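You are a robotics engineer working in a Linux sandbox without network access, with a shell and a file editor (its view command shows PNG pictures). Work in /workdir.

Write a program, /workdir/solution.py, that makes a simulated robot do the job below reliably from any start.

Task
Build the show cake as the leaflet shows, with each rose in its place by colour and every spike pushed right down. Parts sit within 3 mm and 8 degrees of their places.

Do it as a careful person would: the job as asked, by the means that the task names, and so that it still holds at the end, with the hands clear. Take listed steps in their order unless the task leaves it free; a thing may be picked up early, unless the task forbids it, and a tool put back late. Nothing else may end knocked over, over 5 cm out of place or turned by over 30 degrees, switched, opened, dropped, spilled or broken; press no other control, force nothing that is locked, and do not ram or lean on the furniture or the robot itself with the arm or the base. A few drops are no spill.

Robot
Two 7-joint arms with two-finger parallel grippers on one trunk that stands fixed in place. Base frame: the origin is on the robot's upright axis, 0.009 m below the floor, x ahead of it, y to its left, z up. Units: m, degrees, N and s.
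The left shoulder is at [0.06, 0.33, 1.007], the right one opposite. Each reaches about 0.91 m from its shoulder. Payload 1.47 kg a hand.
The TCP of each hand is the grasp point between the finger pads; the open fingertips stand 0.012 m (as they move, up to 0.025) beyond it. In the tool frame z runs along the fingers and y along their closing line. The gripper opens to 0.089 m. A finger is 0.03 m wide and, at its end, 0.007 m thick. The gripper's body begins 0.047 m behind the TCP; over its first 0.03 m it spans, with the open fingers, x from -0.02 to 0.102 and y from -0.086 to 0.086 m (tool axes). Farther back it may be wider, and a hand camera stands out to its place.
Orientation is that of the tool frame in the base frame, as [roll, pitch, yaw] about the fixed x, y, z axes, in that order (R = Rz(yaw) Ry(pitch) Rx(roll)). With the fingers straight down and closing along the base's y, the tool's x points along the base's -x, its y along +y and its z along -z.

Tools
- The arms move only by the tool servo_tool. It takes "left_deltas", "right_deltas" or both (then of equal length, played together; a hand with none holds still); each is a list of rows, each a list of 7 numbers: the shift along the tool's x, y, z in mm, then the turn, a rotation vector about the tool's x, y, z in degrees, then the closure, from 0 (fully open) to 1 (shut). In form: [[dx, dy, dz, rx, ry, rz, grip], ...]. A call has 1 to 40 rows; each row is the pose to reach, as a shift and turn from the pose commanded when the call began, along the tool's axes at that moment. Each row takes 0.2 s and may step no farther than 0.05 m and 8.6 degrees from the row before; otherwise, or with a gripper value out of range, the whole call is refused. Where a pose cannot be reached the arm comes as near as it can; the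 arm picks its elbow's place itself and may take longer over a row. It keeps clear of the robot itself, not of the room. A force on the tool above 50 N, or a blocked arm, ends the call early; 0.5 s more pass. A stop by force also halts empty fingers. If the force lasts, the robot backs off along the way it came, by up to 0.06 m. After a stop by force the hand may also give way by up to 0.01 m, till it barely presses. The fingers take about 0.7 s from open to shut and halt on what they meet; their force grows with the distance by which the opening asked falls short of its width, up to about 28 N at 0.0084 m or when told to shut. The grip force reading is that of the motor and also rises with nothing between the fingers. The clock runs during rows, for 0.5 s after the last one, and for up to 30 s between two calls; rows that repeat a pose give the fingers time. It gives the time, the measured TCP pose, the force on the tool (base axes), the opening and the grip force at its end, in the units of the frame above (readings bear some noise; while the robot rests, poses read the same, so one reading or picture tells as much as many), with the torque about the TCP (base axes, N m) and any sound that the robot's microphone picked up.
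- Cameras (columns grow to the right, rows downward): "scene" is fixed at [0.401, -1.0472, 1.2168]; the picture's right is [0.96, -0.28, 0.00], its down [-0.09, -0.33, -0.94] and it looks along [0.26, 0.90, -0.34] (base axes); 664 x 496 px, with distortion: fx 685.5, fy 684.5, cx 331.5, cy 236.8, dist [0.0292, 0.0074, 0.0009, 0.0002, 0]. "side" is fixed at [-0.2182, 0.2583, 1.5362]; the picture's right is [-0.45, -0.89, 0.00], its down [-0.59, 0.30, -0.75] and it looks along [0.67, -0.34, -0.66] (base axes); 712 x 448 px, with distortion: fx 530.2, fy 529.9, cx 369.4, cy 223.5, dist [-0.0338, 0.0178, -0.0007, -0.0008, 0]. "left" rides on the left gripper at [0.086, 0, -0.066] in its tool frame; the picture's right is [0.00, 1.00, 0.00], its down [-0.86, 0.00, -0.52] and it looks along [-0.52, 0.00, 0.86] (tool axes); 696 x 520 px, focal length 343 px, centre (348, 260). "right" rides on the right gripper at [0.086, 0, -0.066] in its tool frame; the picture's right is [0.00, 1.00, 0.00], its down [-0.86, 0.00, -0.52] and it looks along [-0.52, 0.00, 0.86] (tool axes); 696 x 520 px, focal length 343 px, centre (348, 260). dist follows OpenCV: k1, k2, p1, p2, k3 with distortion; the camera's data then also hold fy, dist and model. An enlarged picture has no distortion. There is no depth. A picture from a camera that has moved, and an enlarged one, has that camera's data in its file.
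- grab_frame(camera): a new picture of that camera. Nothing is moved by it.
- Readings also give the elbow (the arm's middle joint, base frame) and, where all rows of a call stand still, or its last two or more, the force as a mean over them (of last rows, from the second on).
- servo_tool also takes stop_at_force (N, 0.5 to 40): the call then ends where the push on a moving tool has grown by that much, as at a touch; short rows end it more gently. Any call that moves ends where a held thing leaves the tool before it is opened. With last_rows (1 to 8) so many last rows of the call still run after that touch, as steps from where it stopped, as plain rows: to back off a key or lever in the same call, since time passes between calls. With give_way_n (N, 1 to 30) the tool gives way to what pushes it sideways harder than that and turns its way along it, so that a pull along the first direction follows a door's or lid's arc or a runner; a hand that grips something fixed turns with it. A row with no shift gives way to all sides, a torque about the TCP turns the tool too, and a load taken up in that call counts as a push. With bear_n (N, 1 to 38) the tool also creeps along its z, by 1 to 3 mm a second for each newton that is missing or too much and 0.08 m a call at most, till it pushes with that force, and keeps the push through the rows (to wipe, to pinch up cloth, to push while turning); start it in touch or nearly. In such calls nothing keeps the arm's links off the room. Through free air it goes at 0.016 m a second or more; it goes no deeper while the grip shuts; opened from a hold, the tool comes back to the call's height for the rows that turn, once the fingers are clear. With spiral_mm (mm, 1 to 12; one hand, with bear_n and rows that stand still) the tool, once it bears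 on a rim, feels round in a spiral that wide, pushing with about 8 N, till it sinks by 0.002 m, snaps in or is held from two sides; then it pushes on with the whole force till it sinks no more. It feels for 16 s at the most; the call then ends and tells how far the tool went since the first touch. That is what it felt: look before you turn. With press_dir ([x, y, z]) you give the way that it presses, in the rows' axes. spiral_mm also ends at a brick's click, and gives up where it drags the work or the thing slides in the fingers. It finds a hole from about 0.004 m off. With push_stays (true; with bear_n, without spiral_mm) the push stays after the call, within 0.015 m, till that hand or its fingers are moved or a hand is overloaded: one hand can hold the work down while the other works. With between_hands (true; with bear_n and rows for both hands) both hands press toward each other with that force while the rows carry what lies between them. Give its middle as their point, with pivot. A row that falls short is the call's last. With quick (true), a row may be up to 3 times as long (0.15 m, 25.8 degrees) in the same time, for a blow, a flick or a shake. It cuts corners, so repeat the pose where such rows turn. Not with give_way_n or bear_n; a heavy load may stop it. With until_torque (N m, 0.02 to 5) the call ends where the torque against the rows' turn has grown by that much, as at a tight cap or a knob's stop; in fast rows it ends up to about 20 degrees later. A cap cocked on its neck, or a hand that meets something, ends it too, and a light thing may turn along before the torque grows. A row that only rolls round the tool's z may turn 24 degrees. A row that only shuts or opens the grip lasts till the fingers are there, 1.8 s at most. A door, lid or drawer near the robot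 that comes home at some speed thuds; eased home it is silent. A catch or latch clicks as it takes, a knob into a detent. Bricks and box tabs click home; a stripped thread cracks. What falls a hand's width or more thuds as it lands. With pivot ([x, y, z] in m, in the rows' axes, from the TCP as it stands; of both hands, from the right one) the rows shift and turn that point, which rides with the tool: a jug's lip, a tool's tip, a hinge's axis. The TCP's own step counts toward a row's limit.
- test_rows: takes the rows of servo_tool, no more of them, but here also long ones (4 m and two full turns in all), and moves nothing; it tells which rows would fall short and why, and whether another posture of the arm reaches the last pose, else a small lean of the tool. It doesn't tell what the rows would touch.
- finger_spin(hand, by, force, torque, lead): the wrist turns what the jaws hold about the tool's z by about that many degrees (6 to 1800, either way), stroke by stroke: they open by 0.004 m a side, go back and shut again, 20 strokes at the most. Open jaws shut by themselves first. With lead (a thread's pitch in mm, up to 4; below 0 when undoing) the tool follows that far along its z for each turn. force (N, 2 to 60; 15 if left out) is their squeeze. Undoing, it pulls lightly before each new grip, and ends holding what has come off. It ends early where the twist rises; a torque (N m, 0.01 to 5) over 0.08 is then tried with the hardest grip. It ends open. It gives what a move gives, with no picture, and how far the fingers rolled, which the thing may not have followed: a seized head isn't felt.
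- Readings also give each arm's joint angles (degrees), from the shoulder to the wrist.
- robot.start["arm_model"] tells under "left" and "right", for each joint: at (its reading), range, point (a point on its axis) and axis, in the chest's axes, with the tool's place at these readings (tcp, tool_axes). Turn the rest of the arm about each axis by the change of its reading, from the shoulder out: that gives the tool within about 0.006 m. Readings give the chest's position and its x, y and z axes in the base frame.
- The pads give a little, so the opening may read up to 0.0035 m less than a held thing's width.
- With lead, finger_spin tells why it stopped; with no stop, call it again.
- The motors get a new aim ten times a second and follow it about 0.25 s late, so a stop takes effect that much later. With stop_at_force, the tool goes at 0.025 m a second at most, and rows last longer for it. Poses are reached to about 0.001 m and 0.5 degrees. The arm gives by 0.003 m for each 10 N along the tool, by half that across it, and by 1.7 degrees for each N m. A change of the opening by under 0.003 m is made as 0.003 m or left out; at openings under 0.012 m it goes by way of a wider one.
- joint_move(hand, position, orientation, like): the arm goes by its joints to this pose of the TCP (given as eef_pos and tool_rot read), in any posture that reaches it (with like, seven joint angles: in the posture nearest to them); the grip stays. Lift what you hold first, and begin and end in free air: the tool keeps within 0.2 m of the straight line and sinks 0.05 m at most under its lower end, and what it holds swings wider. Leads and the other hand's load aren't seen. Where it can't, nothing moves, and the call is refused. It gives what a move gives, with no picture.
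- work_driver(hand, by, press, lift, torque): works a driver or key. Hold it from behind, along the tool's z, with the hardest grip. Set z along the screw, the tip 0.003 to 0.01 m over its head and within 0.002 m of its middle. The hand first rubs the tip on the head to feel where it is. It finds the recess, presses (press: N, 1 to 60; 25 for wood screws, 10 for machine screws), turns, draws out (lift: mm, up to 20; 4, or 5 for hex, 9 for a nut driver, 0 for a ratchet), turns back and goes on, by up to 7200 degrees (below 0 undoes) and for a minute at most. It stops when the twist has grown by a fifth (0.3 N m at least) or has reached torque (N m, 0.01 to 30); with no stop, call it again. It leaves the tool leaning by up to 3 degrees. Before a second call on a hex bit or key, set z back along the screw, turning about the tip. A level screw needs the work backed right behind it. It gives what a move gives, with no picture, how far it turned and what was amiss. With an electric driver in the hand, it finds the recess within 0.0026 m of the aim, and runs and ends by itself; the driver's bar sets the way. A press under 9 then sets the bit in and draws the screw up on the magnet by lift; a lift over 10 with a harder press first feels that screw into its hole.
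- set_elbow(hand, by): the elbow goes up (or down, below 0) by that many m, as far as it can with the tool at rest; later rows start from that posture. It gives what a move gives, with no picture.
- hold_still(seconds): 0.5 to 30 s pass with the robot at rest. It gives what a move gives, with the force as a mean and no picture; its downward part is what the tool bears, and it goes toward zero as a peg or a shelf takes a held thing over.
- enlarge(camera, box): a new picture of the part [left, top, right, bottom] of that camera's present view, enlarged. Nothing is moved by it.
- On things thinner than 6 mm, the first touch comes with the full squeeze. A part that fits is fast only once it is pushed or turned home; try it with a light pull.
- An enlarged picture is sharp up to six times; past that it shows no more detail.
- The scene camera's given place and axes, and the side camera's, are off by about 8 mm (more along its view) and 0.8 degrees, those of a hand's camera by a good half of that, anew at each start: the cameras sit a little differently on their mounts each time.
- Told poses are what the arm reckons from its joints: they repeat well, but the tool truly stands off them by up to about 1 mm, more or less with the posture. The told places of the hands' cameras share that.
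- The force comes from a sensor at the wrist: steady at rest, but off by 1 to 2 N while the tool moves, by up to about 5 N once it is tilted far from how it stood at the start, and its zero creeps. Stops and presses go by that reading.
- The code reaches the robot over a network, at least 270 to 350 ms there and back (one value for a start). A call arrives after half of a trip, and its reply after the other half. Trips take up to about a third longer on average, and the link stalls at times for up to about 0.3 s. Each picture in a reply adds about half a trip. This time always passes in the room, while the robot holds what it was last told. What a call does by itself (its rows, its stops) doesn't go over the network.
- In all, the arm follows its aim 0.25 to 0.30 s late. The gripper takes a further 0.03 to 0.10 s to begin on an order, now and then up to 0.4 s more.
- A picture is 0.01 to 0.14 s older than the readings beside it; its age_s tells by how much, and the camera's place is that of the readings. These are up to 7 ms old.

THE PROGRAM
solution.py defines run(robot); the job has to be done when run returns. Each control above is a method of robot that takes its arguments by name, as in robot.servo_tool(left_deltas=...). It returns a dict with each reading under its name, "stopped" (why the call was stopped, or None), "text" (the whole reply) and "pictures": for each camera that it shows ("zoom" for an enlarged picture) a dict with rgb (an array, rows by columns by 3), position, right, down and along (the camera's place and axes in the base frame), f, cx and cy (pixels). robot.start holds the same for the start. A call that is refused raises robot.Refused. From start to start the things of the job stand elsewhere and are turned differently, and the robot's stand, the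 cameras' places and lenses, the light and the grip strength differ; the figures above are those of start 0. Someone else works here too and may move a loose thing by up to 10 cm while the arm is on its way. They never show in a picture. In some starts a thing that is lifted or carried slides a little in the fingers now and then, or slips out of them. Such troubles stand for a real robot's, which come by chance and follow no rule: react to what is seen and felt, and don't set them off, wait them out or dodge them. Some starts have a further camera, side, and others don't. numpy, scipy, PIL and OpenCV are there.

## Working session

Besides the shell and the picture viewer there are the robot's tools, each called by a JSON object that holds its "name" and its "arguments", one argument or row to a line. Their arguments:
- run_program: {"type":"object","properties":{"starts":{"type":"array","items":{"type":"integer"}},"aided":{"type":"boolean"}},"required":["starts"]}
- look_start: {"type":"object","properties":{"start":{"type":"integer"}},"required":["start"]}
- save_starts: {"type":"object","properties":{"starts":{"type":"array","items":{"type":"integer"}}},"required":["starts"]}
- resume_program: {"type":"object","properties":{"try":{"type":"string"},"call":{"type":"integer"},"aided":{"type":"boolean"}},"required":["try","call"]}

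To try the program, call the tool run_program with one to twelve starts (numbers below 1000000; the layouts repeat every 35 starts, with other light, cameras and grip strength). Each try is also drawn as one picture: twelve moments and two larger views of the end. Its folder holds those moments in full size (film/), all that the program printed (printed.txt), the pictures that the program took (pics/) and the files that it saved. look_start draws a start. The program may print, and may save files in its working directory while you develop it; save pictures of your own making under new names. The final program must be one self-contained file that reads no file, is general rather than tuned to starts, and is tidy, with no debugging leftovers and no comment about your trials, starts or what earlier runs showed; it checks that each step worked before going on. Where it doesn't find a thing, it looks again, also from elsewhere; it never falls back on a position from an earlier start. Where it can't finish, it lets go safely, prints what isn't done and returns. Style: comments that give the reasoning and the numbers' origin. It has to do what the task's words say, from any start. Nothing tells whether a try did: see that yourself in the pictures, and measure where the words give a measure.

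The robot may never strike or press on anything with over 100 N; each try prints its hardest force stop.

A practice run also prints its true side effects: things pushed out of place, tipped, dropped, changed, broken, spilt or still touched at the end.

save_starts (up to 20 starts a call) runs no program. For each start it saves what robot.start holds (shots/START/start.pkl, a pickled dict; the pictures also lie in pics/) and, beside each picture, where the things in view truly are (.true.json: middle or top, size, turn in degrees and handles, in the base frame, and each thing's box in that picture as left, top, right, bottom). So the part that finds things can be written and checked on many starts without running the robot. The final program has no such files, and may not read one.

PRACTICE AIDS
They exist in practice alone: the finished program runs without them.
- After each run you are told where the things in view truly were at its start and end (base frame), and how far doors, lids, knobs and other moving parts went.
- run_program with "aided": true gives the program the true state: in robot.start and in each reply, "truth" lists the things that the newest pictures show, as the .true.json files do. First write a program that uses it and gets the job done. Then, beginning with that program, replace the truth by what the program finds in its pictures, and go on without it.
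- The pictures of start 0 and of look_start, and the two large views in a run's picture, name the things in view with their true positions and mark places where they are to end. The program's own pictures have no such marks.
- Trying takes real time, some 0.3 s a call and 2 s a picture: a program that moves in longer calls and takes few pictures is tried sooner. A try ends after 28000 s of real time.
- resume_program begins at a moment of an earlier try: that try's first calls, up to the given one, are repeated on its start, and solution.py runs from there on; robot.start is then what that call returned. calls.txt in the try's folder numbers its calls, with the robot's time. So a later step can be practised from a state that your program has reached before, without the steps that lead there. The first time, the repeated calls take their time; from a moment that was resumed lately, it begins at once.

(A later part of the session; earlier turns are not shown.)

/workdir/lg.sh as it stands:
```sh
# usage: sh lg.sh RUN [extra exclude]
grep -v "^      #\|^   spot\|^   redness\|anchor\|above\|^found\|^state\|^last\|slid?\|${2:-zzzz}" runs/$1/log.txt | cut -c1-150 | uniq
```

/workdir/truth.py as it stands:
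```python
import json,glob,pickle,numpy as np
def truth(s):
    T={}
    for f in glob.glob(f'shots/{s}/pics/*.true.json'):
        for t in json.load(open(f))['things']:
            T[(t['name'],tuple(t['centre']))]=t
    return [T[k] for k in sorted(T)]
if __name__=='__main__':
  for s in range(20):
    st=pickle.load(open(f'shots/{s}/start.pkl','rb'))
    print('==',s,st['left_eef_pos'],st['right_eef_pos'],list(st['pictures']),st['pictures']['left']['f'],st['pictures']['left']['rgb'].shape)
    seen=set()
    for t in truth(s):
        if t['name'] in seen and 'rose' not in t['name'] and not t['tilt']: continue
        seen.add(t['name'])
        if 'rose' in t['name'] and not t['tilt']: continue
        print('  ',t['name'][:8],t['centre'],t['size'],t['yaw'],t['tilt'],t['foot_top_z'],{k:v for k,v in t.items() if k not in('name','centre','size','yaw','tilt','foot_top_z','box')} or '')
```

{"name": "run_program", "arguments": {
  "starts": [70,71,81,82,83,84,85,86,87,88]
}}

```text
start 70: the program ran to its end; ended at 1301 s after 627 calls; force stops 0; side effects: none; picture: runs/023_start70/film.png
truly, at the start (base frame, m): large cake tier middle [0.553, 0.007, 0.783], turned -75.0 degrees; cake pillar middle [0.596, 0.357, 0.794], turned -48.0 degrees; cake pillar middle [0.63, 0.319, 0.794], turned -48.0 degrees; cake pillar middle [0.664, 0.281, 0.794], turned -48.0 degrees; cake pillar middle [0.697, 0.244, 0.794], turned -48.0 degrees; pink rose middle [0.588, -0.33, 0.773], turned -73.0 degrees; red rose middle [0.476, -0.255, 0.759], turned 54.0 degrees; yellow rose middle [0.561, -0.404, 0.759], turned 25.0 degrees; red rose middle [0.697, -0.424, 0.759], turned -135.0 degrees; pink rose middle [0.633, -0.284, 0.773], turned -153.0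 degrees; small cake tier middle [0.414, 0.264, 0.785], turned -137.0 degrees; cake candle middle [0.674, -0.224, 0.796], turned -73.0 degrees; cake candle middle [0.689, -0.273, 0.796], turned -73.0 degrees; cake candle middle [0.704, -0.321, 0.796], turned -73.0 degrees; cake candle middle [0.718, -0.369, 0.796], turned -73.0 degrees; heart topper middle [0.563, 0.395, 0.789], turned -48.0 degrees
truly, at the end (base frame, m): large cake tier middle [0.553, 0.006, 0.783], turned -75.0 degrees; cake pillar middle [0.495, 0.04, 0.849], turned -120.0 degrees; cake pillar middle [0.52, -0.051, 0.849], turned -54.0 degrees; cake pillar middle [0.611, -0.027, 0.849], turned -103.0 degrees; cake pillar middle [0.586, 0.064, 0.849], turned -54.0 degrees; pink rose middle [0.527, -0.093, 0.827], turned -28.0 degrees; red rose middle [0.48, -0.067, 0.827], turned 50.0 degrees; yellow rose middle [0.454, -0.02, 0.827], turned 110.0 degrees; red rose middle [0.454, 0.033, 0.827], turned -105.0 degrees; pink rose middle [0.48, 0.08, 0.827], turned -77.0 degrees; small cake tier middle [0.552, 0.007, 0.934], turned -165.0 degrees; cake candle middle [0.587, 0.016, 0.979], turned 139.0 degrees; cake candle middle [0.561, -0.028, 0.978], turned -6.0 degrees; cake candle middle [0.542, 0.041, 0.978], turned 32.0 degrees; cake candle middle [0.517, -0.002, 0.978], turned -99.0 degrees; heart topper middle [0.552, 0.007, 0.997], turned -77.0 degrees
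The cake is built.

start 71: the program ran to its end; ended at 1366 s after 627 calls; force stops 0; side effects: none; picture: runs/023_start71/film.png
truly, at the start (base frame, m): large cake tier middle [0.567, 0.112, 0.777], turned -87.0 degrees; cake pillar middle [0.539, 0.476, 0.788], turned -57.0 degrees; cake pillar middle [0.564, 0.437, 0.788], turned -57.0 degrees; cake pillar middle [0.59, 0.397, 0.788], turned -57.0 degrees; cake pillar middle [0.615, 0.358, 0.788], turned -57.0 degrees; pink rose middle [0.591, -0.165, 0.768], turned -82.0 degrees; red rose middle [0.457, -0.136, 0.756], turned -164.0 degrees; yellow rose middle [0.536, -0.317, 0.756], turned 77.0 degrees; red rose middle [0.647, -0.185, 0.768], turned 128.0 degrees; pink rose middle [0.639, -0.13, 0.768], turned -162.0 degrees; small cake tier middle [0.401, 0.42, 0.78], turned 96.0 degrees; cake candle middle [0.685, -0.081, 0.79], turned -82.0 degrees; cake candle middle [0.692, -0.128, 0.79], turned -82.0 degrees; cake candle middle [0.698, -0.174, 0.79], turned -82.0 degrees; cake candle middle [0.704, -0.22, 0.79], turned -82.0 degrees; heart topper middle [0.514, 0.515, 0.783], turned -57.0 degrees
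truly, at the end (base frame, m): large cake tier middle [0.567, 0.112, 0.777], turned -87.0 degrees; cake pillar middle [0.526, 0.067, 0.839], turned -145.0 degrees; cake pillar middle [0.613, 0.071, 0.839], turned -125.0 degrees; cake pillar middle [0.522, 0.153, 0.839], turned -104.0 degrees; cake pillar middle [0.609, 0.158, 0.839], turned -94.0 degrees; pink rose middle [0.516, 0.192, 0.818], turned 1.0 degrees; red rose middle [0.483, 0.155, 0.818], turned -172.0 degrees; yellow rose middle [0.473, 0.107, 0.818], turned 76.0 degrees; red rose middle [0.488, 0.06, 0.818], turned 160.0 degrees; pink rose middle [0.524, 0.027, 0.818], turned -159.0 degrees; small cake tier middle [0.567, 0.113, 0.917], turned 2.0 degrees; cake candle middle [0.565, 0.146, 0.958], turned -160.0 degrees; cake candle middle [0.568, 0.08, 0.958], turned 169.0 degrees; cake candle middle [0.6, 0.114, 0.958], turned -90.0 degrees; cake candle middle [0.534, 0.112, 0.959], turned -52.0 degrees; heart topper middle [0.567, 0.113, 0.976], turned -87.0 degrees
The cake is built.

start 81: the program ran to its end; ended at 1515 s after 708 calls; force stops 0; side effects: none; picture: runs/023_start81/film.png
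truly, at the start (base frame, m): large cake tier middle [0.567, 0.049, 0.778], turned -79.0 degrees; cake pillar middle [0.7, 0.422, 0.789], turned -60.0 degrees; cake pillar middle [0.725, 0.38, 0.789], turned -60.0 degrees; cake pillar middle [0.749, 0.338, 0.789], turned -60.0 degrees; cake pillar middle [0.774, 0.296, 0.789], turned -60.0 degrees; pink rose middle [0.469, -0.262, 0.746], turned 154.0 degrees; red rose middle [0.389, -0.181, 0.756], turned 102.0 degrees; yellow rose middle [0.448, -0.371, 0.756], turned 172.0 degrees; red rose middle [0.639, -0.356, 0.756], turned 108.0 degrees; pink rose middle [0.615, -0.209, 0.769], turned -168.0 degrees; small cake tier middle [0.494, 0.414, 0.781], turned 35.0 degrees; cake candle middle [0.668, -0.163, 0.791], turned -88.0 degrees; cake candle middle [0.669, -0.212, 0.791], turned -88.0 degrees; cake candle middle [0.671, -0.26, 0.791], turned -88.0 degrees; cake candle middle [0.673, -0.309, 0.791], turned -88.0 degrees; heart topper middle [0.675, 0.464, 0.784], turned -60.0 degrees
truly, at the end (base frame, m): large cake tier middle [0.568, 0.049, 0.778], turned -79.0 degrees; cake pillar middle [0.515, 0.084, 0.842], turned -69.0 degrees; cake pillar middle [0.532, -0.005, 0.842], turned -101.0 degrees; cake pillar middle [0.621, 0.012, 0.842], turned -118.0 degrees; cake pillar middle [0.604, 0.102, 0.842], turned -109.0 degrees; pink rose middle [0.502, 0.123, 0.821], turned 145.0 degrees; red rose middle [0.474, 0.081, 0.821], turned -46.0 degrees; yellow rose middle [0.47, 0.029, 0.821], turned -87.0 degrees; red rose middle [0.493, -0.017, 0.821], turned 146.0 degrees; pink rose middle [0.536, -0.045, 0.821], turned -154.0 degrees; small cake tier middle [0.568, 0.048, 0.924], turned 10.0 degrees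; cake candle middle [0.602, 0.055, 0.966], turned 55.0 degrees; cake candle middle [0.574, 0.014, 0.966], turned -178.0 degrees; cake candle middle [0.561, 0.082, 0.966], turned 2.0 degrees; cake candle middle [0.534, 0.042, 0.966], turned -57.0 degrees; heart topper middle [0.568, 0.048, 0.985], turned -79.0 degrees
Setback: the yellow rose has been moved.
The cake is built.

start 82: the program ran to its end; ended at 1477 s after 666 calls; force stops 1, the hardest at 50 N; side effects: none; picture: runs/023_start82/film.png
truly, at the start (base frame, m): large cake tier middle [0.443, -0.032, 0.771], turned -93.0 degrees; cake pillar middle [0.572, 0.315, 0.782], turned -101.0 degrees; cake pillar middle [0.563, 0.265, 0.782], turned -101.0 degrees; cake pillar middle [0.553, 0.215, 0.782], turned -101.0 degrees; cake pillar middle [0.543, 0.165, 0.782], turned -101.0 degrees; pink rose middle [0.34, -0.321, 0.76], turned -96.0 degrees; red rose middle [0.347, -0.26, 0.76], turned -26.0 degrees; yellow rose middle [0.334, -0.382, 0.76], turned 44.0 degrees; red rose middle [0.394, -0.357, 0.76], turned 114.0 degrees; pink rose middle [0.58, -0.324, 0.737], turned 13.0 degrees; small cake tier middle [0.4, 0.227, 0.773], turned -7.0 degrees; cake candle middle [0.462, -0.257, 0.784], turned -96.0 degrees; cake candle middle [0.456, -0.308, 0.784], turned -96.0 degrees; cake candle middle [0.451, -0.358, 0.784], turned -96.0 degrees; cake candle middle [0.446, -0.409, 0.784], turned -96.0 degrees; heart topper middle [0.582, 0.365, 0.777], turned -101.0 degrees
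truly, at the end (base frame, m): large cake tier middle [0.443, -0.032, 0.771], turned -93.0 degrees; cake pillar middle [0.398, 0.018, 0.837], turned -99.0 degrees; cake pillar middle [0.393, -0.077, 0.837], turned -113.0 degrees; cake pillar middle [0.493, 0.014, 0.837], turned -144.0 degrees; cake pillar middle [0.488, -0.081, 0.837], turned -103.0 degrees; pink rose middle [0.387, -0.119, 0.815], turned -38.0 degrees; red rose middle [0.355, 0.024, 0.815], turned 50.0 degrees; yellow rose middle [0.339, -0.027, 0.815], turned 146.0 degrees; red rose middle [0.351, -0.079, 0.815], turned -157.0 degrees; pink rose middle [0.395, 0.06, 0.815], turned -41.0 degrees; small cake tier middle [0.443, -0.031, 0.923], turned -3.0 degrees; cake candle middle [0.407, -0.029, 0.968], turned -109.0 degrees; cake candle middle [0.479, -0.033, 0.967], turned -109.0 degrees; cake candle middle [0.441, -0.067, 0.967], turned 171.0 degrees; cake candle middle [0.444, 0.005, 0.967], turned 10.0 degrees; heart topper middle [0.443, -0.031, 0.987], turned -92.0 degrees
The cake is built.

start 83: the program ran to its end; ended at 1369 s after 640 calls; force stops 0; side effects: none; picture: runs/023_start83/film.png
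truly, at the start (base frame, m): large cake tier middle [0.498, -0.061, 0.769], turned -98.0 degrees; cake pillar middle [0.6, 0.322, 0.781], turned -83.0 degrees; cake pillar middle [0.607, 0.269, 0.781], turned -83.0 degrees; cake pillar middle [0.614, 0.217, 0.781], turned -83.0 degrees; cake pillar middle [0.62, 0.164, 0.781], turned -83.0 degrees; pink rose middle [0.432, -0.336, 0.758], turned -121.0 degrees; red rose middle [0.529, -0.259, 0.758], turned 100.0 degrees; yellow rose middle [0.399, -0.39, 0.758], turned 19.0 degrees; red rose middle [0.466, -0.394, 0.758], turned 89.0 degrees; pink rose middle [0.572, -0.427, 0.744], turned -146.0 degrees; small cake tier middle [0.409, 0.244, 0.771], turned -75.0 degrees; cake candle middle [0.575, -0.33, 0.783], turned -121.0 degrees; cake candle middle [0.547, -0.375, 0.783], turned -121.0 degrees; cake candle middle [0.52, -0.42, 0.783], turned -121.0 degrees; cake candle middle [0.492, -0.466, 0.783], turned -121.0 degrees; heart topper middle [0.593, 0.375, 0.776], turned -83.0 degrees
truly, at the end (base frame, m): large cake tier middle [0.498, -0.061, 0.769], turned -98.0 degrees; cake pillar middle [0.442, -0.103, 0.838], turned -171.0 degrees; cake pillar middle [0.554, -0.018, 0.838], turned -141.0 degrees; cake pillar middle [0.54, -0.116, 0.838], turned -140.0 degrees; cake pillar middle [0.456, -0.005, 0.838], turned -121.0 degrees; pink rose middle [0.457, 0.04, 0.815], turned -69.0 degrees; red rose middle [0.398, -0.101, 0.815], turned 143.0 degrees; yellow rose middle [0.391, -0.046, 0.815], turned 68.0 degrees; red rose middle [0.412, 0.006, 0.815], turned -170.0 degrees; pink rose middle [0.431, -0.146, 0.815], turned -144.0 degrees; small cake tier middle [0.498, -0.06, 0.927], turned -98.0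 degrees; cake candle middle [0.494, -0.097, 0.974], turned 161.0 degrees; cake candle middle [0.536, -0.064, 0.975], turned 0.0 degrees; cake candle middle [0.503, -0.022, 0.974], turned -28.0 degrees; cake candle middle [0.461, -0.055, 0.974], turned 12.0 degrees; heart topper middle [0.499, -0.059, 0.994], turned -97.0 degrees
The cake is built.

start 84: the program ran to its end; ended at 1368 s after 638 calls; force stops 0; side effects: none; picture: runs/023_start84/film.png
truly, at the start (base frame, m): large cake tier middle [0.521, -0.016, 0.768], turned -82.0 degrees; cake pillar middle [0.665, 0.394, 0.78], turned -83.0 degrees; cake pillar middle [0.671, 0.342, 0.78], turned -83.0 degrees; cake pillar middle [0.677, 0.29, 0.78], turned -83.0 degrees; cake pillar middle [0.684, 0.238, 0.78], turned -83.0 degrees; pink rose middle [0.41, -0.361, 0.733], turned 106.0 degrees; red rose middle [0.39, -0.227, 0.733], turned 60.0 degrees; yellow rose middle [0.451, -0.415, 0.733], turned -175.0 degrees; red rose middle [0.659, -0.339, 0.757], turned 127.0 degrees; pink rose middle [0.651, -0.276, 0.757], turned -163.0 degrees; small cake tier middle [0.413, 0.272, 0.77], turned 127.0 degrees; cake candle middle [0.704, -0.222, 0.781], turned -83.0 degrees; cake candle middle [0.71, -0.274, 0.781], turned -83.0 degrees; cake candle middle [0.717, -0.326, 0.781], turned -83.0 degrees; cake candle middle [0.723, -0.378, 0.781], turned -83.0 degrees; heart topper middle [0.659, 0.446, 0.774], turned -83.0 degrees
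truly, at the end (base frame, m): large cake tier middle [0.521, -0.016, 0.768], turned -82.0 degrees; cake pillar middle [0.467, 0.026, 0.836], turned -85.0 degrees; cake pillar middle [0.48, -0.071, 0.836], turned -86.0 degrees; cake pillar middle [0.563, 0.04, 0.836], turned -126.0 degrees; cake pillar middle [0.577, -0.057, 0.836], turned -135.0 degrees; pink rose middle [0.455, 0.069, 0.814], turned -129.0 degrees; red rose middle [0.422, 0.025, 0.814], turned 118.0 degrees; yellow rose middle [0.415, -0.03, 0.814], turned -87.0 degrees; red rose middle [0.437, -0.082, 0.814], turned -166.0 degrees; pink rose middle [0.481, -0.115, 0.814], turned -164.0 degrees; small cake tier middle [0.523, -0.015, 0.924], turned 98.0 degrees; cake candle middle [0.56, -0.009, 0.971], turned -125.0 degrees; cake candle middle [0.527, -0.052, 0.97], turned -176.0 degrees; cake candle middle [0.517, 0.022, 0.97], turned 45.0 degrees; cake candle middle [0.486, -0.02, 0.97], turned 27.0 degrees; heart topper middle [0.523, -0.015, 0.99], turned -83.0 degrees
The cake is built.

start 85: the program ran to its end; ended at 1486 s after 697 calls; force stops 0; side effects: none; picture: runs/023_start85/film.png
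truly, at the start (base frame, m): large cake tier middle [0.548, -0.055, 0.769], turned -82.0 degrees; cake pillar middle [0.608, 0.341, 0.781], turned -55.0 degrees; cake pillar middle [0.638, 0.298, 0.781], turned -55.0 degrees; cake pillar middle [0.668, 0.256, 0.781], turned -55.0 degrees; cake pillar middle [0.697, 0.213, 0.781], turned -55.0 degrees; pink rose middle [0.505, -0.389, 0.735], turned 158.0 degrees; red rose middle [0.501, -0.209, 0.739], turned -104.0 degrees; yellow rose middle [0.571, -0.598, 0.745], turned -144.0 degrees; red rose middle [0.666, -0.411, 0.759], turned 99.0 degrees; pink rose middle [0.688, -0.353, 0.759], turned 169.0 degrees; small cake tier middle [0.399, 0.289, 0.772], turned 143.0 degrees; cake candle middle [0.76, -0.331, 0.783], turned -111.0 degrees; cake candle middle [0.741, -0.379, 0.783], turned -111.0 degrees; cake candle middle [0.722, -0.428, 0.783], turned -111.0 degrees; cake candle middle [0.703, -0.476, 0.783], turned -111.0 degrees; heart topper middle [0.579, 0.384, 0.776], turned -55.0 degrees
truly, at the end (base frame, m): large cake tier middle [0.548, -0.055, 0.769], turned -82.0 degrees; cake pillar middle [0.493, -0.014, 0.837], turned -67.0 degrees; cake pillar middle [0.507, -0.11, 0.837], turned -127.0 degrees; cake pillar middle [0.589, -0.001, 0.837], turned -57.0 degrees; cake pillar middle [0.603, -0.097, 0.837], turned -97.0 degrees; pink rose middle [0.483, 0.028, 0.815], turned -126.0 degrees; red rose middle [0.449, -0.016, 0.815], turned 16.0 degrees; yellow rose middle [0.443, -0.07, 0.815], turned 45.0 degrees; red rose middle [0.464, -0.121, 0.815], turned 157.0 degrees; pink rose middle [0.508, -0.154, 0.815], turned -152.0 degrees; small cake tier middle [0.548, -0.056, 0.925], turned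 98.0 degrees; cake candle middle [0.553, -0.092, 0.97], turned -12.0 degrees; cake candle middle [0.585, -0.051, 0.97], turned 5.0 degrees; cake candle middle [0.543, -0.019, 0.97], turned 148.0 degrees; cake candle middle [0.512, -0.061, 0.97], turned -62.0 degrees; heart topper middle [0.549, -0.056, 0.99], turned -82.0 degrees
Setback: the red rose is not where it was seen.
Setback: rose 3 (yellow rose) stands askew.
The cake is built.

start 86: the program ran to its end; ended at 1231 s after 593 calls; force stops 0; side effects: none; picture: runs/023_start86/film.png
truly, at the start (base frame, m): large cake tier middle [0.566, -0.013, 0.768], turned -101.0 degrees; cake pillar middle [0.663, 0.301, 0.779], turned -83.0 degrees; cake pillar middle [0.669, 0.254, 0.779], turned -83.0 degrees; cake pillar middle [0.674, 0.208, 0.779], turned -83.0 degrees; cake pillar middle [0.68, 0.161, 0.779], turned -83.0 degrees; pink rose middle [0.353, -0.275, 0.746], turned -143.0 degrees; red rose middle [0.337, -0.203, 0.746], turned -30.0 degrees; yellow rose middle [0.351, -0.371, 0.746], turned 119.0 degrees; red rose middle [0.508, -0.399, 0.759], turned 124.0 degrees; pink rose middle [0.514, -0.215, 0.746], turned 127.0 degrees; small cake tier middle [0.486, 0.328, 0.77], turned -48.0 degrees; cake candle middle [0.553, -0.297, 0.78], turned -86.0 degrees; cake candle middle [0.556, -0.344, 0.78], turned -86.0 degrees; cake candle middle [0.56, -0.391, 0.78], turned -86.0 degrees; cake candle middle [0.563, -0.437, 0.78], turned -86.0 degrees; heart topper middle [0.658, 0.347, 0.774], turned -83.0 degrees
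truly, at the end (base frame, m): 
Setback: the pink rose has been moved.
Setback: the part for rose 5 (pink rose) is nowhere to be seen.
Setback: the part for rose 5 (pink rose) is nowhere to be seen.
Setback: the pink rose is not where it was seen.
Setback: the part for rose 5 (pink rose) is nowhere to be seen.
Setback: the part for rose 5 (pink rose) is nowhere to be seen.
Setback: the part for rose 5 (pink rose) is nowhere to be seen.
Setback: the part for rose 5 (pink rose) is nowhere to be seen.
Setback: the part for rose 5 (pink rose) is nowhere to be seen.
Setback: the pink rose is not where it was seen.
Setback: the part for rose 5 (pink rose) is nowhere to be seen.
Setback: the part for rose 5 (pink rose) is nowhere to be seen.
Not done: rose 5 (pink rose), pillar 1, pillar 2, pillar 3, pillar 4, the small tier, the heart, candle 1, candle 2, candle 3, candle 4

start 87: the program ran to its end; ended at 1516 s after 736 calls; force stops 0; side effects: none; picture: runs/023_start87/film.png
truly, at the start (base frame, m): large cake tier middle [0.503, -0.261, 0.765], turned -104.0 degrees; cake pillar middle [0.654, 0.081, 0.777], turned -97.0 degrees; cake pillar middle [0.648, 0.03, 0.777], turned -97.0 degrees; cake pillar middle [0.641, -0.021, 0.777], turned -97.0 degrees; cake pillar middle [0.635, -0.072, 0.777], turned -97.0 degrees; pink rose middle [0.268, -0.587, 0.732], turned -36.0 degrees; red rose middle [0.318, -0.402, 0.731], turned 71.0 degrees; yellow rose middle [0.275, -0.633, 0.731], turned -124.0 degrees; red rose middle [0.455, -0.612, 0.755], turned 130.0 degrees; pink rose middle [0.444, -0.552, 0.755], turned -160.0 degrees; small cake tier middle [0.458, 0.061, 0.768], turned 100.0 degrees; cake candle middle [0.492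, -0.496, 0.778], turned -80.0 degrees; cake candle middle [0.501, -0.546, 0.778], turned -80.0 degrees; cake candle middle [0.511, -0.597, 0.778], turned -80.0 degrees; cake candle middle [0.52, -0.647, 0.778], turned -80.0 degrees; heart topper middle [0.66, 0.132, 0.772], turned -97.0 degrees
truly, at the end (base frame, m): large cake tier middle [0.503, -0.261, 0.765], turned -104.0 degrees; cake pillar middle [0.468, -0.204, 0.832], turned -88.0 degrees; cake pillar middle [0.446, -0.297, 0.832], turned 159.0 degrees; cake pillar middle [0.539, -0.32, 0.832], turned -81.0 degrees; cake pillar middle [0.561, -0.226, 0.832], turned -91.0 degrees; pink rose middle [0.473, -0.161, 0.81], turned 122.0 degrees; red rose middle [0.428, -0.189, 0.81], turned 132.0 degrees; yellow rose middle [0.401, -0.237, 0.81], turned -98.0 degrees; red rose middle [0.403, -0.291, 0.81], turned 136.0 degrees; pink rose middle [0.431, -0.337, 0.81], turned -96.0 degrees; small cake tier middle [0.504, -0.261, 0.919], turned 76.0 degrees; cake candle middle [0.496, -0.297, 0.963], turned 166.0 degrees; cake candle middle [0.541, -0.27, 0.964], turned -74.0 degrees; cake candle middle [0.513, -0.226, 0.963], turned 27.0 degrees; cake candle middle [0.47, -0.252, 0.963], turned 116.0 degrees; heart topper middle [0.505, -0.262, 0.983], turned -103.0 degrees
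The cake is built.

start 88: the program ran to its end; ended at 1324 s after 638 calls; force stops 0; side effects: none; picture: runs/023_start88/film.png
truly, at the start (base frame, m): large cake tier middle [0.53, -0.047, 0.765], turned -161.0 degrees; cake pillar middle [0.675, 0.345, 0.776], turned -49.0 degrees; cake pillar middle [0.706, 0.31, 0.776], turned -49.0 degrees; cake pillar middle [0.737, 0.274, 0.776], turned -49.0 degrees; cake pillar middle [0.768, 0.239, 0.776], turned -49.0 degrees; pink rose middle [0.489, -0.333, 0.744], turned 148.0 degrees; red rose middle [0.503, -0.266, 0.744], turned 156.0 degrees; yellow rose middle [0.54, -0.427, 0.744], turned 94.0 degrees; red rose middle [0.749, -0.336, 0.756], turned 158.0 degrees; pink rose middle [0.714, -0.291, 0.756], turned -132.0 degrees; small cake tier middle [0.499, 0.27, 0.768], turned 109.0 degrees; cake candle middle [0.729, -0.225, 0.778], turned -52.0 degrees; cake candle middle [0.758, -0.262, 0.778], turned -52.0 degrees; cake candle middle [0.788, -0.299, 0.778], turned -52.0 degrees; cake candle middle [0.817, -0.336, 0.778], turned -52.0 degrees; heart topper middle [0.644, 0.381, 0.771], turned -49.0 degrees
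truly, at the end (base frame, m): large cake tier middle [0.53, -0.047, 0.765], turned -161.0 degrees; cake pillar middle [0.474, -0.02, 0.827], turned -130.0 degrees; cake pillar middle [0.557, 0.009, 0.827], turned -89.0 degrees; cake pillar middle [0.586, -0.074, 0.827], turned -49.0 degrees; cake pillar middle [0.503, -0.103, 0.827], turned -89.0 degrees; pink rose middle [0.593, 0.026, 0.807], turned -116.0 degrees; red rose middle [0.548, 0.048, 0.807], turned 155.0 degrees; yellow rose middle [0.498, 0.045, 0.807], turned 143.0 degrees; red rose middle [0.457, 0.016, 0.807], turned -109.0 degrees; pink rose middle [0.436, -0.029, 0.807], turned -52.0 degrees; small cake tier middle [0.53, -0.047, 0.906], turned 19.0 degrees; cake candle middle [0.561, -0.036, 0.947], turned 84.0 degrees; cake candle middle [0.541, -0.079, 0.948], turned -102.0 degrees; cake candle middle [0.518, -0.016, 0.947], turned 29.0 degrees; cake candle middle [0.498, -0.059, 0.947], turned -81.0 degrees; heart topper middle [0.529, -0.047, 0.966], turned -159.0 degrees
The cake is built.
```

```bash
cd /workdir && grep -n "STOP" runs/023_start82/log.txt | grep -v "changed by" | cut -c1-200; n=$(grep -n "STOP" runs/023_start82/log.txt | grep -v "changed by" | head -1 | cut -d: -f1); sed -n "$((n-25)),$((n+12))p" runs/023_start82/log.txt | cut -c1-170; echo; sh lg.sh 023_start86 | sed -n 1,60p
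```

```text
754:      #657 t1458/1426 r servo [0.445 -0.030 1.050] lean0 w9.9 [-0.8 0.2 2.8] STOP stopped in row 15 (right hand): the force on the tool passed its limit
      #634 t1410/1389 l joint [0.2 0.1 1.5] lean43 w13.4 [-1.5 0.3 -1.0] 
      #635 t1413/1391 l joint [0.437 0.548 1.151] lean10 w13.4 [-0.9 0.4 -1.2] 
      #636 t1414/1392 l joint [0.437 0.548 1.151] lean9 w13.4 [-0.8 0.8 -0.8] 
      #637 t1416/1393 l joint [0.488 0.076 1.166] lean43 w13.4 [-0.7 -0.1 -1.2] 
   anchor left [-0.5 0.2 0.6] 0.75 96
      #639 t1420/1396 l joint [0.3 0.2 1.4] lean43 w13.4 [-0.7 0.2 -1.1] 
      #640 t1423/1398 l joint [0.3 0.1 1.4] lean44 w13.4 [-1.2 0.0 -0.9] 
      #641 t1425/1399 l joint [0.329 0.086 1.159] lean44 w13.4 [-0.6 0.6 -0.8] 
   anchor left [1.3 0.0 2.0] 0.56 149
check @642 candle l:0.81/110 l:0.85/130 l:0.70/91 l:0.77/135 [-0.2 -0.0 0.5] 0.45 0.00
   anchor right [6.3 4.7 -4.4] 0.60 64
   anchor left [1.5 0.1 2.3] 0.72 90
      #645 t1431/1405 l joint [0.470 0.106 1.178] lean44 w13.4 [-1.2 0.7 -0.8] 
   anchor left [1.2 -1.7 4.8] 0.55 48
      #647 t1436/1408 l joint [0.515 0.084 1.068] lean77 w13.4 [-0.7 0.4 -0.8] 
      #648 t1437/1409 l joint [0.515 0.084 1.059] lean77 w13.4 [-0.8 0.4 -1.1] 
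   anchor left [-1.9 -0.6 5.2] 0.54 87
check @649 heart r:0.08/161 l:0.55/134 l:0.67/140 l:0.92/178 [0.8 0.3 3.8] 0.87 -1.20
      #650 t1440/1412 l joint [0.516 0.085 1.067] lean77 w13.4 [-0.5 0.6 -1.1] 
      #651 t1442/1413 l joint [0.436 0.548 1.151] lean9 w13.4 [-1.0 0.9 -0.7] 
      #652 t1444/1414 r joint [0.407 -0.030 1.077] lean0 w16.0 [-0.5 0.3 -0.5] 
      #653 t1446/1415 r joint [0.436 -0.549 1.152] lean9 w16.0 [-0.7 0.4 -0.7] 
      #654 t1448/1415 r servo [0.437 -0.548 1.151] lean9 w0.0 [-0.5 0.2 -0.4] 
      #655 t1452/1418 r joint [0.445 -0.029 1.099] lean0 w0.0 [-0.4 0.3 -0.6] 
      #656 t1455/1419 r servo [0.445 -0.030 1.060] lean0 w0.0 [-0.6 0.1 -0.4] 
      #657 t1458/1426 r servo [0.445 -0.030 1.050] lean0 w9.9 [-0.8 0.2 2.8] STOP stopped in row 15 (right hand): the force on the tool passed its limit
pressed [-0.2 -0.5 -6.9]
      #658 t1461/1430 r servo [0.445 -0.029 1.099] lean0 w0.6 [-0.6 0.2 -0.7] 
   anchor right [1.154 -0.342 0.686] 0.64 62
      #660 t1465/1433 l joint [0.424 0.100 1.184] lean43 w13.4 [-1.1 0.6 -1.1] 
   anchor left [1.5 -1.7 1.2] 0.87 39
      #662 t1470/1437 l joint [0.365 0.085 1.178] lean44 w13.4 [-0.9 0.3 -1.2] 
   anchor left [1.0 -0.5 3.2] 0.80 83
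check @663 heart r:0.60/153 l:0.81/129 l:0.78/159 [0.3 -0.5 -0.8] 1.08 1.90
      #664 t1473/1440 l joint [0.437 0.548 1.152] lean10 w13.4 [-1.1 0.8 -0.7] 
      #665 t1476/1441 r joint [0.438 -0.547 1.150] lean10 w0.6 [-0.8 0.3 -0.4] 

calibration [566.2 -13.0 727.6] [-101.2 0.9] 0.39 143 [0.4 0.0 -0.6 0.6 0.0 -1.0] [-0.2 -0.1 0.6 0.1 1.1 -0.2]
cake 0.92
leaflet [0.650 -0.011 0.728] 290 216.65 596.40 50.25
inspect @75 pink rose r:0.55/124 r:0.54/127 [0.0 -1.6 -0.1] 4.71 1.31
plan rose 1 (pink rose) right [0.515 -0.216 0.748] tilt0 cost 0.59 beta0 lean0 open 38.69
SETBACK the pink rose has been moved
cake 0.90
leaflet [0.650 -0.011 0.728] 374 216.86 605.78 41.08
inspect @118 pink rose r:0.56/127 r:0.56/126 [1.6 -0.8 0.2] 2.90 1.29
plan rose 1 (pink rose) left [0.354 -0.276 0.747] tilt0 cost 0.59 beta0 lean0 open 38.69
held @134 pink rose l:0.61/114 r:0.74/36 [1.0 0.2 0.1] 0.46 -0.00
   depth 15.32 of 14.77 [0.2 0.0] 4 [0.1 -0.5 0.6]
check @142 pink rose l:0.67/109 r:0.60/104 [-0.1 0.1 -0.2] 0.06 -0.00
inspect @147 yellow rose r:0.78/125 r:0.74/125 [-0.8 -1.6 -0.3] 5.67 2.63
plan rose 3 (yellow rose) right [0.351 -0.373 0.746] tilt0 cost 0.68 beta0 lean0 open 38.69
held @162 yellow rose r:0.79/115 l:0.74/32 [-0.6 0.0 0.7] 4.88 0.07
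   depth 11.37 of 14.77 [0.0 0.1] 4 [0.0 0.4 0.0]
   depth 11.47 of 14.77 [0.4 0.3] 6 [0.2 0.4 -0.1]
   depth 11.77 of 14.77 [0.2 -0.0] 8 [-1.9 -1.5 5.9]
   depth 13.77 of 14.77 [0.2 -0.4] 10 [-1.2 -1.4 7.5]
check @173 yellow rose r:0.75/111 l:0.81/101 [0.1 -0.6 -1.0] 0.17 -0.00
inspect @178 red rose r:0.60/124 r:0.60/127 [2.3 -1.0 0.0] 8.52 1.12
plan rose 2 (red rose) left [0.339 -0.203 0.746] tilt0 cost 0.59 beta0 lean0 open 38.69
held @194 red rose l:0.53/114 r:0.65/44 [0.159 0.091 0.698] 5.02 0.01
   depth 11.94 of 14.77 [-0.3 0.1] 4 [-0.2 -0.3 0.7]
   depth 12.04 of 14.77 [-0.3 -0.0] 6 [-0.2 -0.2 0.9]
   depth 12.14 of 14.77 [-0.1 -0.0] 8 [0.6 -0.3 0.6]
   depth 13.74 of 14.77 [-0.4 -0.3] 10 [-1.9 0.9 3.7]
check @205 red rose l:0.63/111 r:0.67/104 [0.3 -0.2 -0.7] 0.08 -0.00
inspect @210 red rose r:0.72/84 r:0.65/100 [0.1 -0.9 -1.3] 4.84 3.40
plan rose 4 (red rose) right [0.508 -0.400 0.759] tilt0 cost 0.91 beta0 lean0 open 38.69
held @225 red rose r:0.66/115 l:0.76/38 [-0.7 -0.2 0.3] 5.12 0.02
   depth 11.00 of 14.77 [-0.1 0.2] 4 [0.0 0.7 0.1]
   depth 11.30 of 14.77 [-0.0 0.1] 6 [0.9 0.6 -0.3]
   depth 11.40 of 14.77 [0.4 0.4] 8 [-2.1 -1.7 5.9]
   depth 12.90 of 14.77 [0.5 -0.0] 10 [-1.4 -1.3 8.1]
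check @236 red rose r:0.63/111 l:0.69/101 [0.5 -0.4 -0.4] 0.09 0.00
SETBACK the part for rose 5 (pink rose) is nowhere to be seen
cake 0.77
leaflet [0.650 -0.011 0.728] 451 213.09 603.44 39.64
SETBACK the part for rose 5 (pink rose) is nowhere to be seen
cake 0.77
leaflet [0.650 -0.011 0.728] 502 213.08 603.44 39.64
doubtful pink rose [0.719 -0.698 0.724] 61
inspect @311 pink rose r:0.13/127 r:0.14/128 [-13.2 -8.4 24.2] 60.55 9.76
SETBACK the pink rose is not where it was seen
cake 0.79
leaflet [0.650 -0.011 0.728] 532 213.03 602.43 40.60
SETBACK the part for rose 5 (pink rose) is nowhere to be seen
cake 0.79
leaflet [0.650 -0.011 0.728] 590 208.01 600.66 37.35
SETBACK the part for rose 5 (pink rose) is nowhere to be seen
cake 0.81
leaflet [0.650 -0.011 0.728] 616 206.44 603.48 32.96
SETBACK the part for rose 5 (pink rose) is nowhere to be seen
cake 0.77
leaflet [0.650 -0.011 0.728] 625 206.50 603.46 33.04
SETBACK the part for rose 5 (pink rose) is nowhere to be seen
cake 0.78
leaflet [0.650 -0.011 0.728] 636 206.82 603.46 33.36
```

View /workdir/runs/023_start86/film.png

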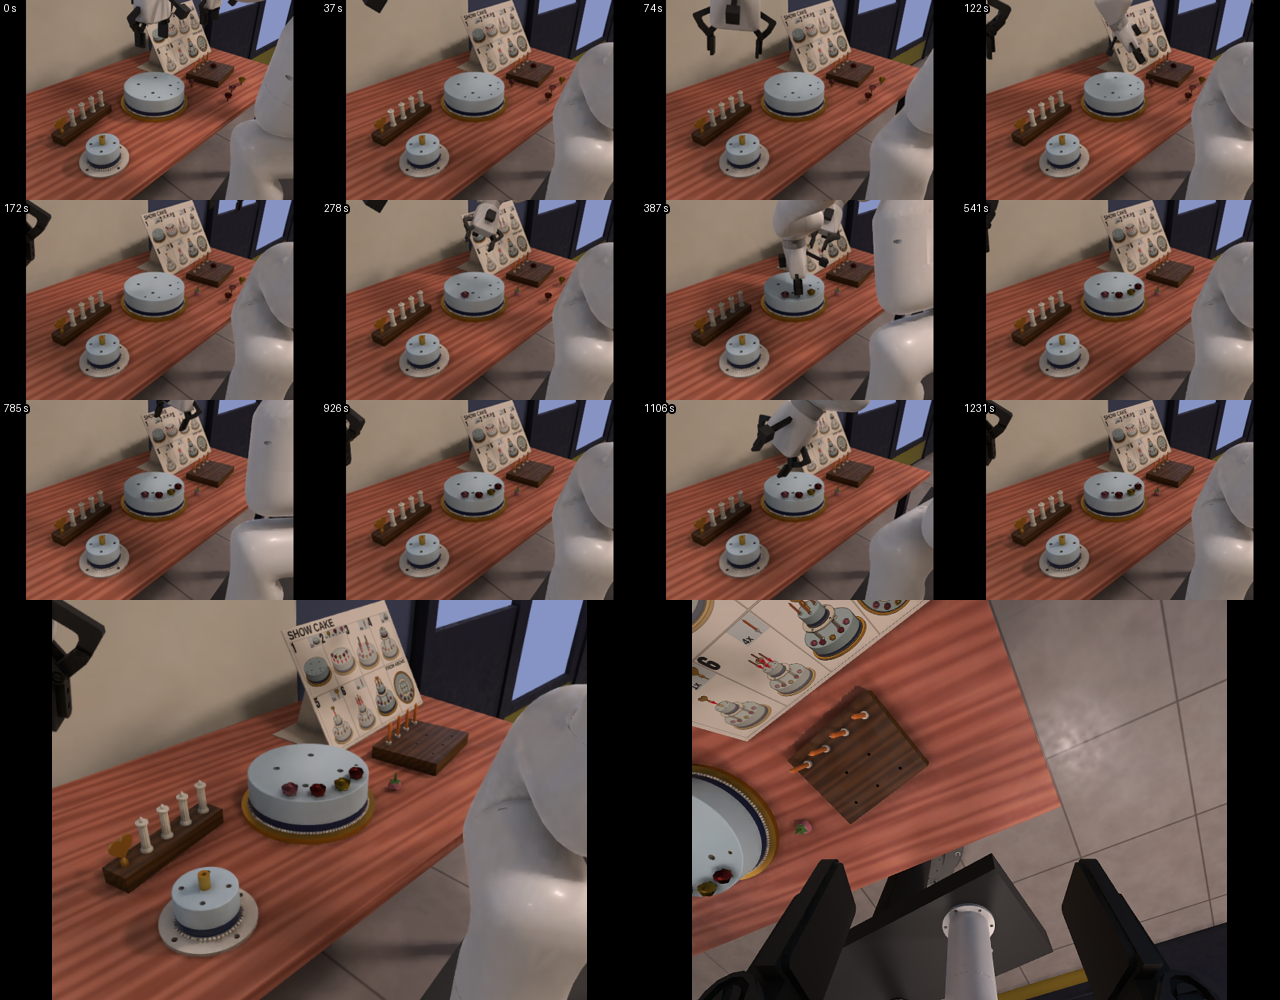

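```bash
cd /workdir && cat dev.py tf.py mont.py crop.py; ls runs/023_start86 | grep -i "o07\|o08\|o11" | tr '\n' ' '; grep -n "spot.*rose\|found.*rose\|SETB\|^last" runs/023_start86/log.txt | head -50
```

```text
import glob,os,sys,json,types
for _f in sorted(glob.glob('/workdir/src/[a-z]_*.py')): exec(compile(open(_f).read(),_f,'exec'))
exec(open('/workdir/exp/dbg.py').read())
from mont import mont
from truth import truth
def trace(*a):
    if os.environ.get('TR'): print(*map(fmt,a))
class FakeArm:
    def __init__(s,err=None): s.mount_error=np.eye(4) if err is None else err; s.icing={'wide':np.array([150.,162,165]),'zoom':np.array([150.,162,165])}
KINDS={k.name:k for k in (PINK_ROSE,RED_ROSE,YELLOW_ROSE,PILLAR,CANDLE,HEART,SMALL_TIER,LARGE_TIER,BLOCK,RACK)}
def unplain(x):
    if isinstance(x,tuple) and x and x[0]=='VIEW':
        d=dict(x[1]);v=View.__new__(View);pose=d.pop('pose');v.__dict__.update(d);v.rgb=cv2.imdecode(v.rgb,1)
        v.extent=np.array(v.rgb.shape[1::-1]);v.shift=np.zeros(3);v.arm=FakeArm(inverse(v.told)@pose)
        if 'icing' in d: v.arm.icing=d['icing'];v.hands=[Thing(hand_shape(o),p) for o,p in d['hands']]
        else: v.lens='zoom' if 'side' not in d and v.f>500 else 'wide';v.hands=[Thing(hand_shape(round(v.opening/MM)),v.tool)]
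        return v
    if isinstance(x,tuple) and x and x[0]=='THING': return Thing(KINDS[x[1]] if isinstance(x[1],str) else Shape([Piece(None,c/MM) for c in x[1]]),x[2],x[3])
    if isinstance(x,dict):return {k:unplain(v) for k,v in x.items()}
    if isinstance(x,list):return [unplain(v) for v in x]
    return x
def data(d,f='data'):
    D=unplain(pickle.load(open(f'{d}/{f}.pkl','rb')))
    if isinstance(D,dict) and 'err' in D:
        ic=apply(D['pose'],ring(.04,range(0,360,20),.087*D['s']))
        for side in('left','right'):
            for lens,V in(('zoom',D['cal'][side]),('wide',[v for v in D['survey'] if v.side==side])):
                c=np.median(np.concatenate([sample(v.rgb,v.project(ic))[v.shows(ic)&~hidden(ic,v.eye,v.hands)] for v in V]),0)
                for v in V: v.lens=lens;v.arm.icing[lens]=c
    return D
def bgr(v): return np.ascontiguousarray(v.rgb[...,::-1])
def draw(v,things,others=(),scale=1,im=None,col=(0,255,0)):
    if im is None: im=cv2.resize(bgr(v),None,fx=scale,fy=scale,interpolation=cv2.INTER_CUBIC)
    for t in things:
        if not any(p.colour for p in t.shape.pieces):
            for p in t.shape.pieces: cv2.polylines(im,[cv2.convexHull(np.clip(v.project(t.at(p.corners))*scale,-9e3,9e3).astype(np.int32))],1,(255,0,0))
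            continue
        o=Outline(v,[t],[x for x in others if x is not t])
        for p in (v.project(o.points)+.5)*scale-.5: cv2.circle(im,tuple((p*16).round().astype(int)),14,col,-1,cv2.LINE_AA,4)
    return im
def true_things(n,s):
    out=[];T=truth(n%35);tb=[t for t in T if 'large' in t['name']][0]['foot_top_z'][0]
    for t in T:
        k=[k for nm,k in KINDS.items() if all(w in t['name'] for w in nm.split())][0]
        th=Thing(k,level([*t['centre'],t['yaw']])@frame(-s*k.middle),s);th.true=t;out.append(th)
    return out
class FakeRobot:
    class Refused(Exception): pass
def arms_for(n,table):
    r=FakeRobot();r.start=pickle.load(open(f'/workdir/shots/{n%35}/start.pkl','rb'));rd=dict(r.start)
    L,R=Arm(r,'left',rd,table),Arm(r,'right',rd,table);L.other,R.other=R,L
    return L,R
def gdesc(p,part):
    if not p: return 'NONE'
    g=p.grasp.pose;return '%s %.1f b%d lean%d'%(p.arm.side[0],p.cost,round(angle(g[:3,2],-UP)),angle(p.tool[:3,2],-UP))
def surveys(pat='*'):
    """(label, n, views, cake, seated dict)"""
    for f in sorted(glob.glob(f'runs/{pat}/data.pkl')+glob.glob(f'runs/{pat}/d*_survey.pkl')):
        d,b=os.path.split(f);n=int(d.split('start')[1])
        if int(d.split('/')[1][:3])<8: continue
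        D=data(d,b[:-4])
        if 'survey' in D:
            if D['survey']: yield d[5:],n,D['survey'],Thing(LARGE_TIER,D['pose'],D['s']),{}
        elif 'cake' in D: yield d[5:]+'/'+b[:4],n,D['views'],D['cake'],{[p for p in PLACES if p.name==nm][0]:t for nm,t in zip(D['places'],D['seated'])}
def holders(n,cake):
    s=cake.size;TT=true_things(n,s);out=[]
    cd=[t for t in TT if t.shape is CANDLE];m=np.mean([t.middle for t in cd],0)
    if len(cd)==4: out.append(Thing(BLOCK,level([*m[:2],cake.pose[2,3],cd[0].true['yaw']])@frame((0,-.055*s,0)),s))
    cd=[t for t in TT if t.shape in(PILLAR,HEART)];m=np.mean([t.middle for t in cd],0)
    if len(cd)==5: out.append(Thing(RACK,level([*m[:2],cake.pose[2,3],cd[0].true['yaw']]),s))
    return out
def job_at(d,call):
    S=pickle.load(open('runs/%s/d%03d_state.pkl'%(d,call),'rb'));r=FakeRobot();r.start=dict(S['readings'],pictures=S['mounts'])
    job=Job(r);load_state(job,S);return job
from dev import *
import dev
log=[]
dev.trace=lambda *a:log.append(a)
for pat in sys.argv[1:]:
  for lab,n,V,cake,seated in surveys(pat):
    log.clear();t0=time.time();TT=true_things(n,cake.size)+holders(n,cake)
    T=Table();T.cake=cake;T.seated=seated;T.update(V,[])
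    same=lambda u,t:u.shape is t.shape and norm(u.middle-t.middle)<.014
    want=collections.Counter(p.kind for p in PLACES if p not in seated);want[BLOCK]=want[RACK]=1
    want.subtract(u.shape for u in T.loose if any(same(u,t) for t in TT))
    lo={}
    for a in log:
        if a[0]=='found': lo[a[1][:3]]=min(lo.get(a[1][:3],1),a[4])
    print(lab,'t%d'%(time.time()-t0),'leaf',[round(a[5]) for a in log if a[0]=='leaflet'],' '.join('%s%d'%(k,v*100) for k,v in lo.items()),'DOUBT',*[a[1] for a in log if a[0]=='doubtful'],'MISS',*[k.name for k in (+want)],'EXTRA',*[(u.shape.name,u.middle) for u in T.loose if not any(same(u,t) for t in TT)],flush=True)
import sys,cv2,numpy as np
def mont(files,out,cols=2,scale=1.0,label=True):
    ims=[]
    for f in files:
        im=cv2.imread(f) if isinstance(f,str) else f.copy()
        if scale!=1: im=cv2.resize(im,None,fx=scale,fy=scale,interpolation=cv2.INTER_AREA if scale<1 else cv2.INTER_CUBIC)
        if label and isinstance(f,str): cv2.putText(im,'/'.join([f.split('/')[-3][-9:] if f.count('/')>1 else '',f.split('/')[-1][:-4]]),(3,12),0,0.4,(0,255,0),1)
        ims.append(im)
    h=max(i.shape[0] for i in ims);w=max(i.shape[1] for i in ims)
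    rows=(len(ims)+cols-1)//cols
    M=np.zeros((rows*h,cols*w,3),np.uint8)
    for k,i in enumerate(ims):
        M[k//cols*h:k//cols*h+i.shape[0],k%cols*w:k%cols*w+i.shape[1]]=i
    cv2.imwrite(out,M)
if __name__=='__main__':
    mont(sys.argv[4:],sys.argv[1],int(sys.argv[2]),float(sys.argv[3]))
# python3 crop.py out run:call_name ...  -> crops round the first thing, raw and overlay
from dev import *
ims=[]
for a in sys.argv[1:]:
    r,f=a.split(':');D=data('runs/'+r,'d'+f);t=D['things'][-1]
    for v in D['views']:
        c=v.project(t.middle);h=t.shape.radius*1.45*v.pixels_per_metre(t.middle);k=220/h
        im=draw(v,[t],D['others'],scale=k);im=draw(v,[o for o in D['others'] if o.shape in (SMALL_TIER,LARGE_TIER)],D['others']+[t],scale=k,im=im,col=(255,0,255))
        ims.append(cv2.warpAffine(im,np.float32([[1,0,220-c[0]*k],[0,1,220-c[1]*k]]),(440,440)))
while len(ims)%3: ims.append(ims[0]*0)
cv2.imwrite('v/a.jpg',np.vstack([np.hstack(ims[i:i+3]) for i in range(0,len(ims),3)]))
o071_survey0.jpg o071_survey1.jpg o071_survey10.jpg o071_survey11.jpg o071_survey12.jpg o071_survey13.jpg o071_survey14.jpg o071_survey2.jpg o071_survey3.jpg o071_survey4.jpg o071_survey5.jpg o071_survey6.jpg o071_survey7.jpg o071_survey8.jpg o071_survey9.jpg o075_inspect0.jpg o075_inspect1.jpg o079_last0.jpg o114_survey0.jpg o114_survey1.jpg o114_survey10.jpg o114_survey11.jpg o114_survey12.jpg o114_survey13.jpg o114_survey14.jpg o114_survey2.jpg o114_survey3.jpg o114_survey4.jpg o114_survey5.jpg o114_survey6.jpg o114_survey7.jpg o114_survey8.jpg o114_survey9.jpg o118_inspect0.jpg o118_inspect1.jpg 53:   spot red rose [0.507 -0.399 0.762] 6 0.77 505
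55:found red rose [0.507 -0.399 0.762] 6 0.77
56:   spot red rose [0.336 -0.203 0.747] 6 0.64 571
58:found red rose [0.336 -0.203 0.747] 6 0.64
59:   spot red rose [0.515 -0.214 0.748] 5 0.56 517
61:found pink rose [0.515 -0.214 0.748] 5 0.56
62:   spot red rose [0.681 -0.687 0.730] 56 0.45 116
64:   spot red rose [0.352 -0.276 0.747] 5 0.60 542
66:found pink rose [0.352 -0.276 0.747] 5 0.60
77:   spot yellow rose [0.352 -0.372 0.745] 5 0.74 575
78:found yellow rose [0.352 -0.372 0.745] 5 0.74
87:last @79 pink rose r:0.00/114 [-2.4 -1.1 0.0]
88:SETBACK the pink rose has been moved
122:   spot red rose [0.508 -0.398 0.760] 5 0.72 503
124:found red rose [0.508 -0.398 0.760] 5 0.72
125:   spot red rose [0.336 -0.202 0.746] 9 0.57 520
127:found red rose [0.336 -0.202 0.746] 9 0.57
128:   spot pink rose [0.514 -0.222 0.747] 2 0.02 583
129:   spot pink rose [0.352 -0.275 0.747] 3 0.56 578
131:found pink rose [0.352 -0.275 0.747] 3 0.56
132:   spot red rose [0.465 -0.170 0.738] 112 0.18 732
133:   spot red rose [0.642 -0.379 0.723] 56 0.10 328
134:   spot red rose [0.648 -0.172 0.762] 6 0.09 596
135:   spot red rose [0.652 0.107 0.728] 8 0.16 447
136:   spot red rose [0.628 -0.412 0.728] 5 0.09 532
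137:   spot red rose [0.589 -0.395 0.731] 62 0.10 308
138:   spot red rose [0.352 0.394 0.717] 67 0.13 607
139:   spot red rose [0.462 -0.041 0.951] 16 0.11 611
140:   spot red rose [0.424 -0.015 0.785] 4 0.10 577
141:   spot red rose [0.654 0.120 0.777] 5 0.10 514
142:   spot red rose [0.590 -0.115 0.933] 47 0.09 552
143:   spot red rose [0.631 -0.082 0.969] 10 0.07 668
144:   spot red rose [0.475 -0.080 0.848] 8 0.05 552
145:   spot red rose [0.462 -0.038 0.839] 14 0.06 635
146:   spot red rose [0.465 -0.170 0.738] 116 0.18 732
147:   spot red rose [0.642 -0.378 0.724] 59 0.10 343
148:   spot red rose [0.673 -0.167 0.775] 18 0.10 518
149:   spot red rose [0.654 0.107 0.728] 13 0.16 450
150:   spot red rose [0.638 -0.409 0.727] 34 0.09 401
151:   spot red rose [0.587 -0.397 0.734] 77 0.12 284
152:   spot red rose [0.367 0.382 0.727] 25 0.11 518
153:   spot red rose [0.461 -0.041 0.951] 17 0.10 611
154:   spot red rose [0.425 -0.011 0.787] 31 0.11 572
155:   spot red rose [0.657 0.117 0.779] 27 0.09 585
156:   spot red rose [0.588 -0.123 0.926] 13 0.08 584
157:   spot red rose [0.632 -0.082 0.969] 9 0.07 669
158:   spot red rose [0.474 -0.089 0.828] 15 0.02 610
159:   spot red rose [0.426 -0.028 0.827] 40 0.06 587
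170:   spot yellow rose [0.352 -0.371 0.746] 6 0.76 594
171:found yellow rose [0.352 -0.371 0.746] 6 0.76
```

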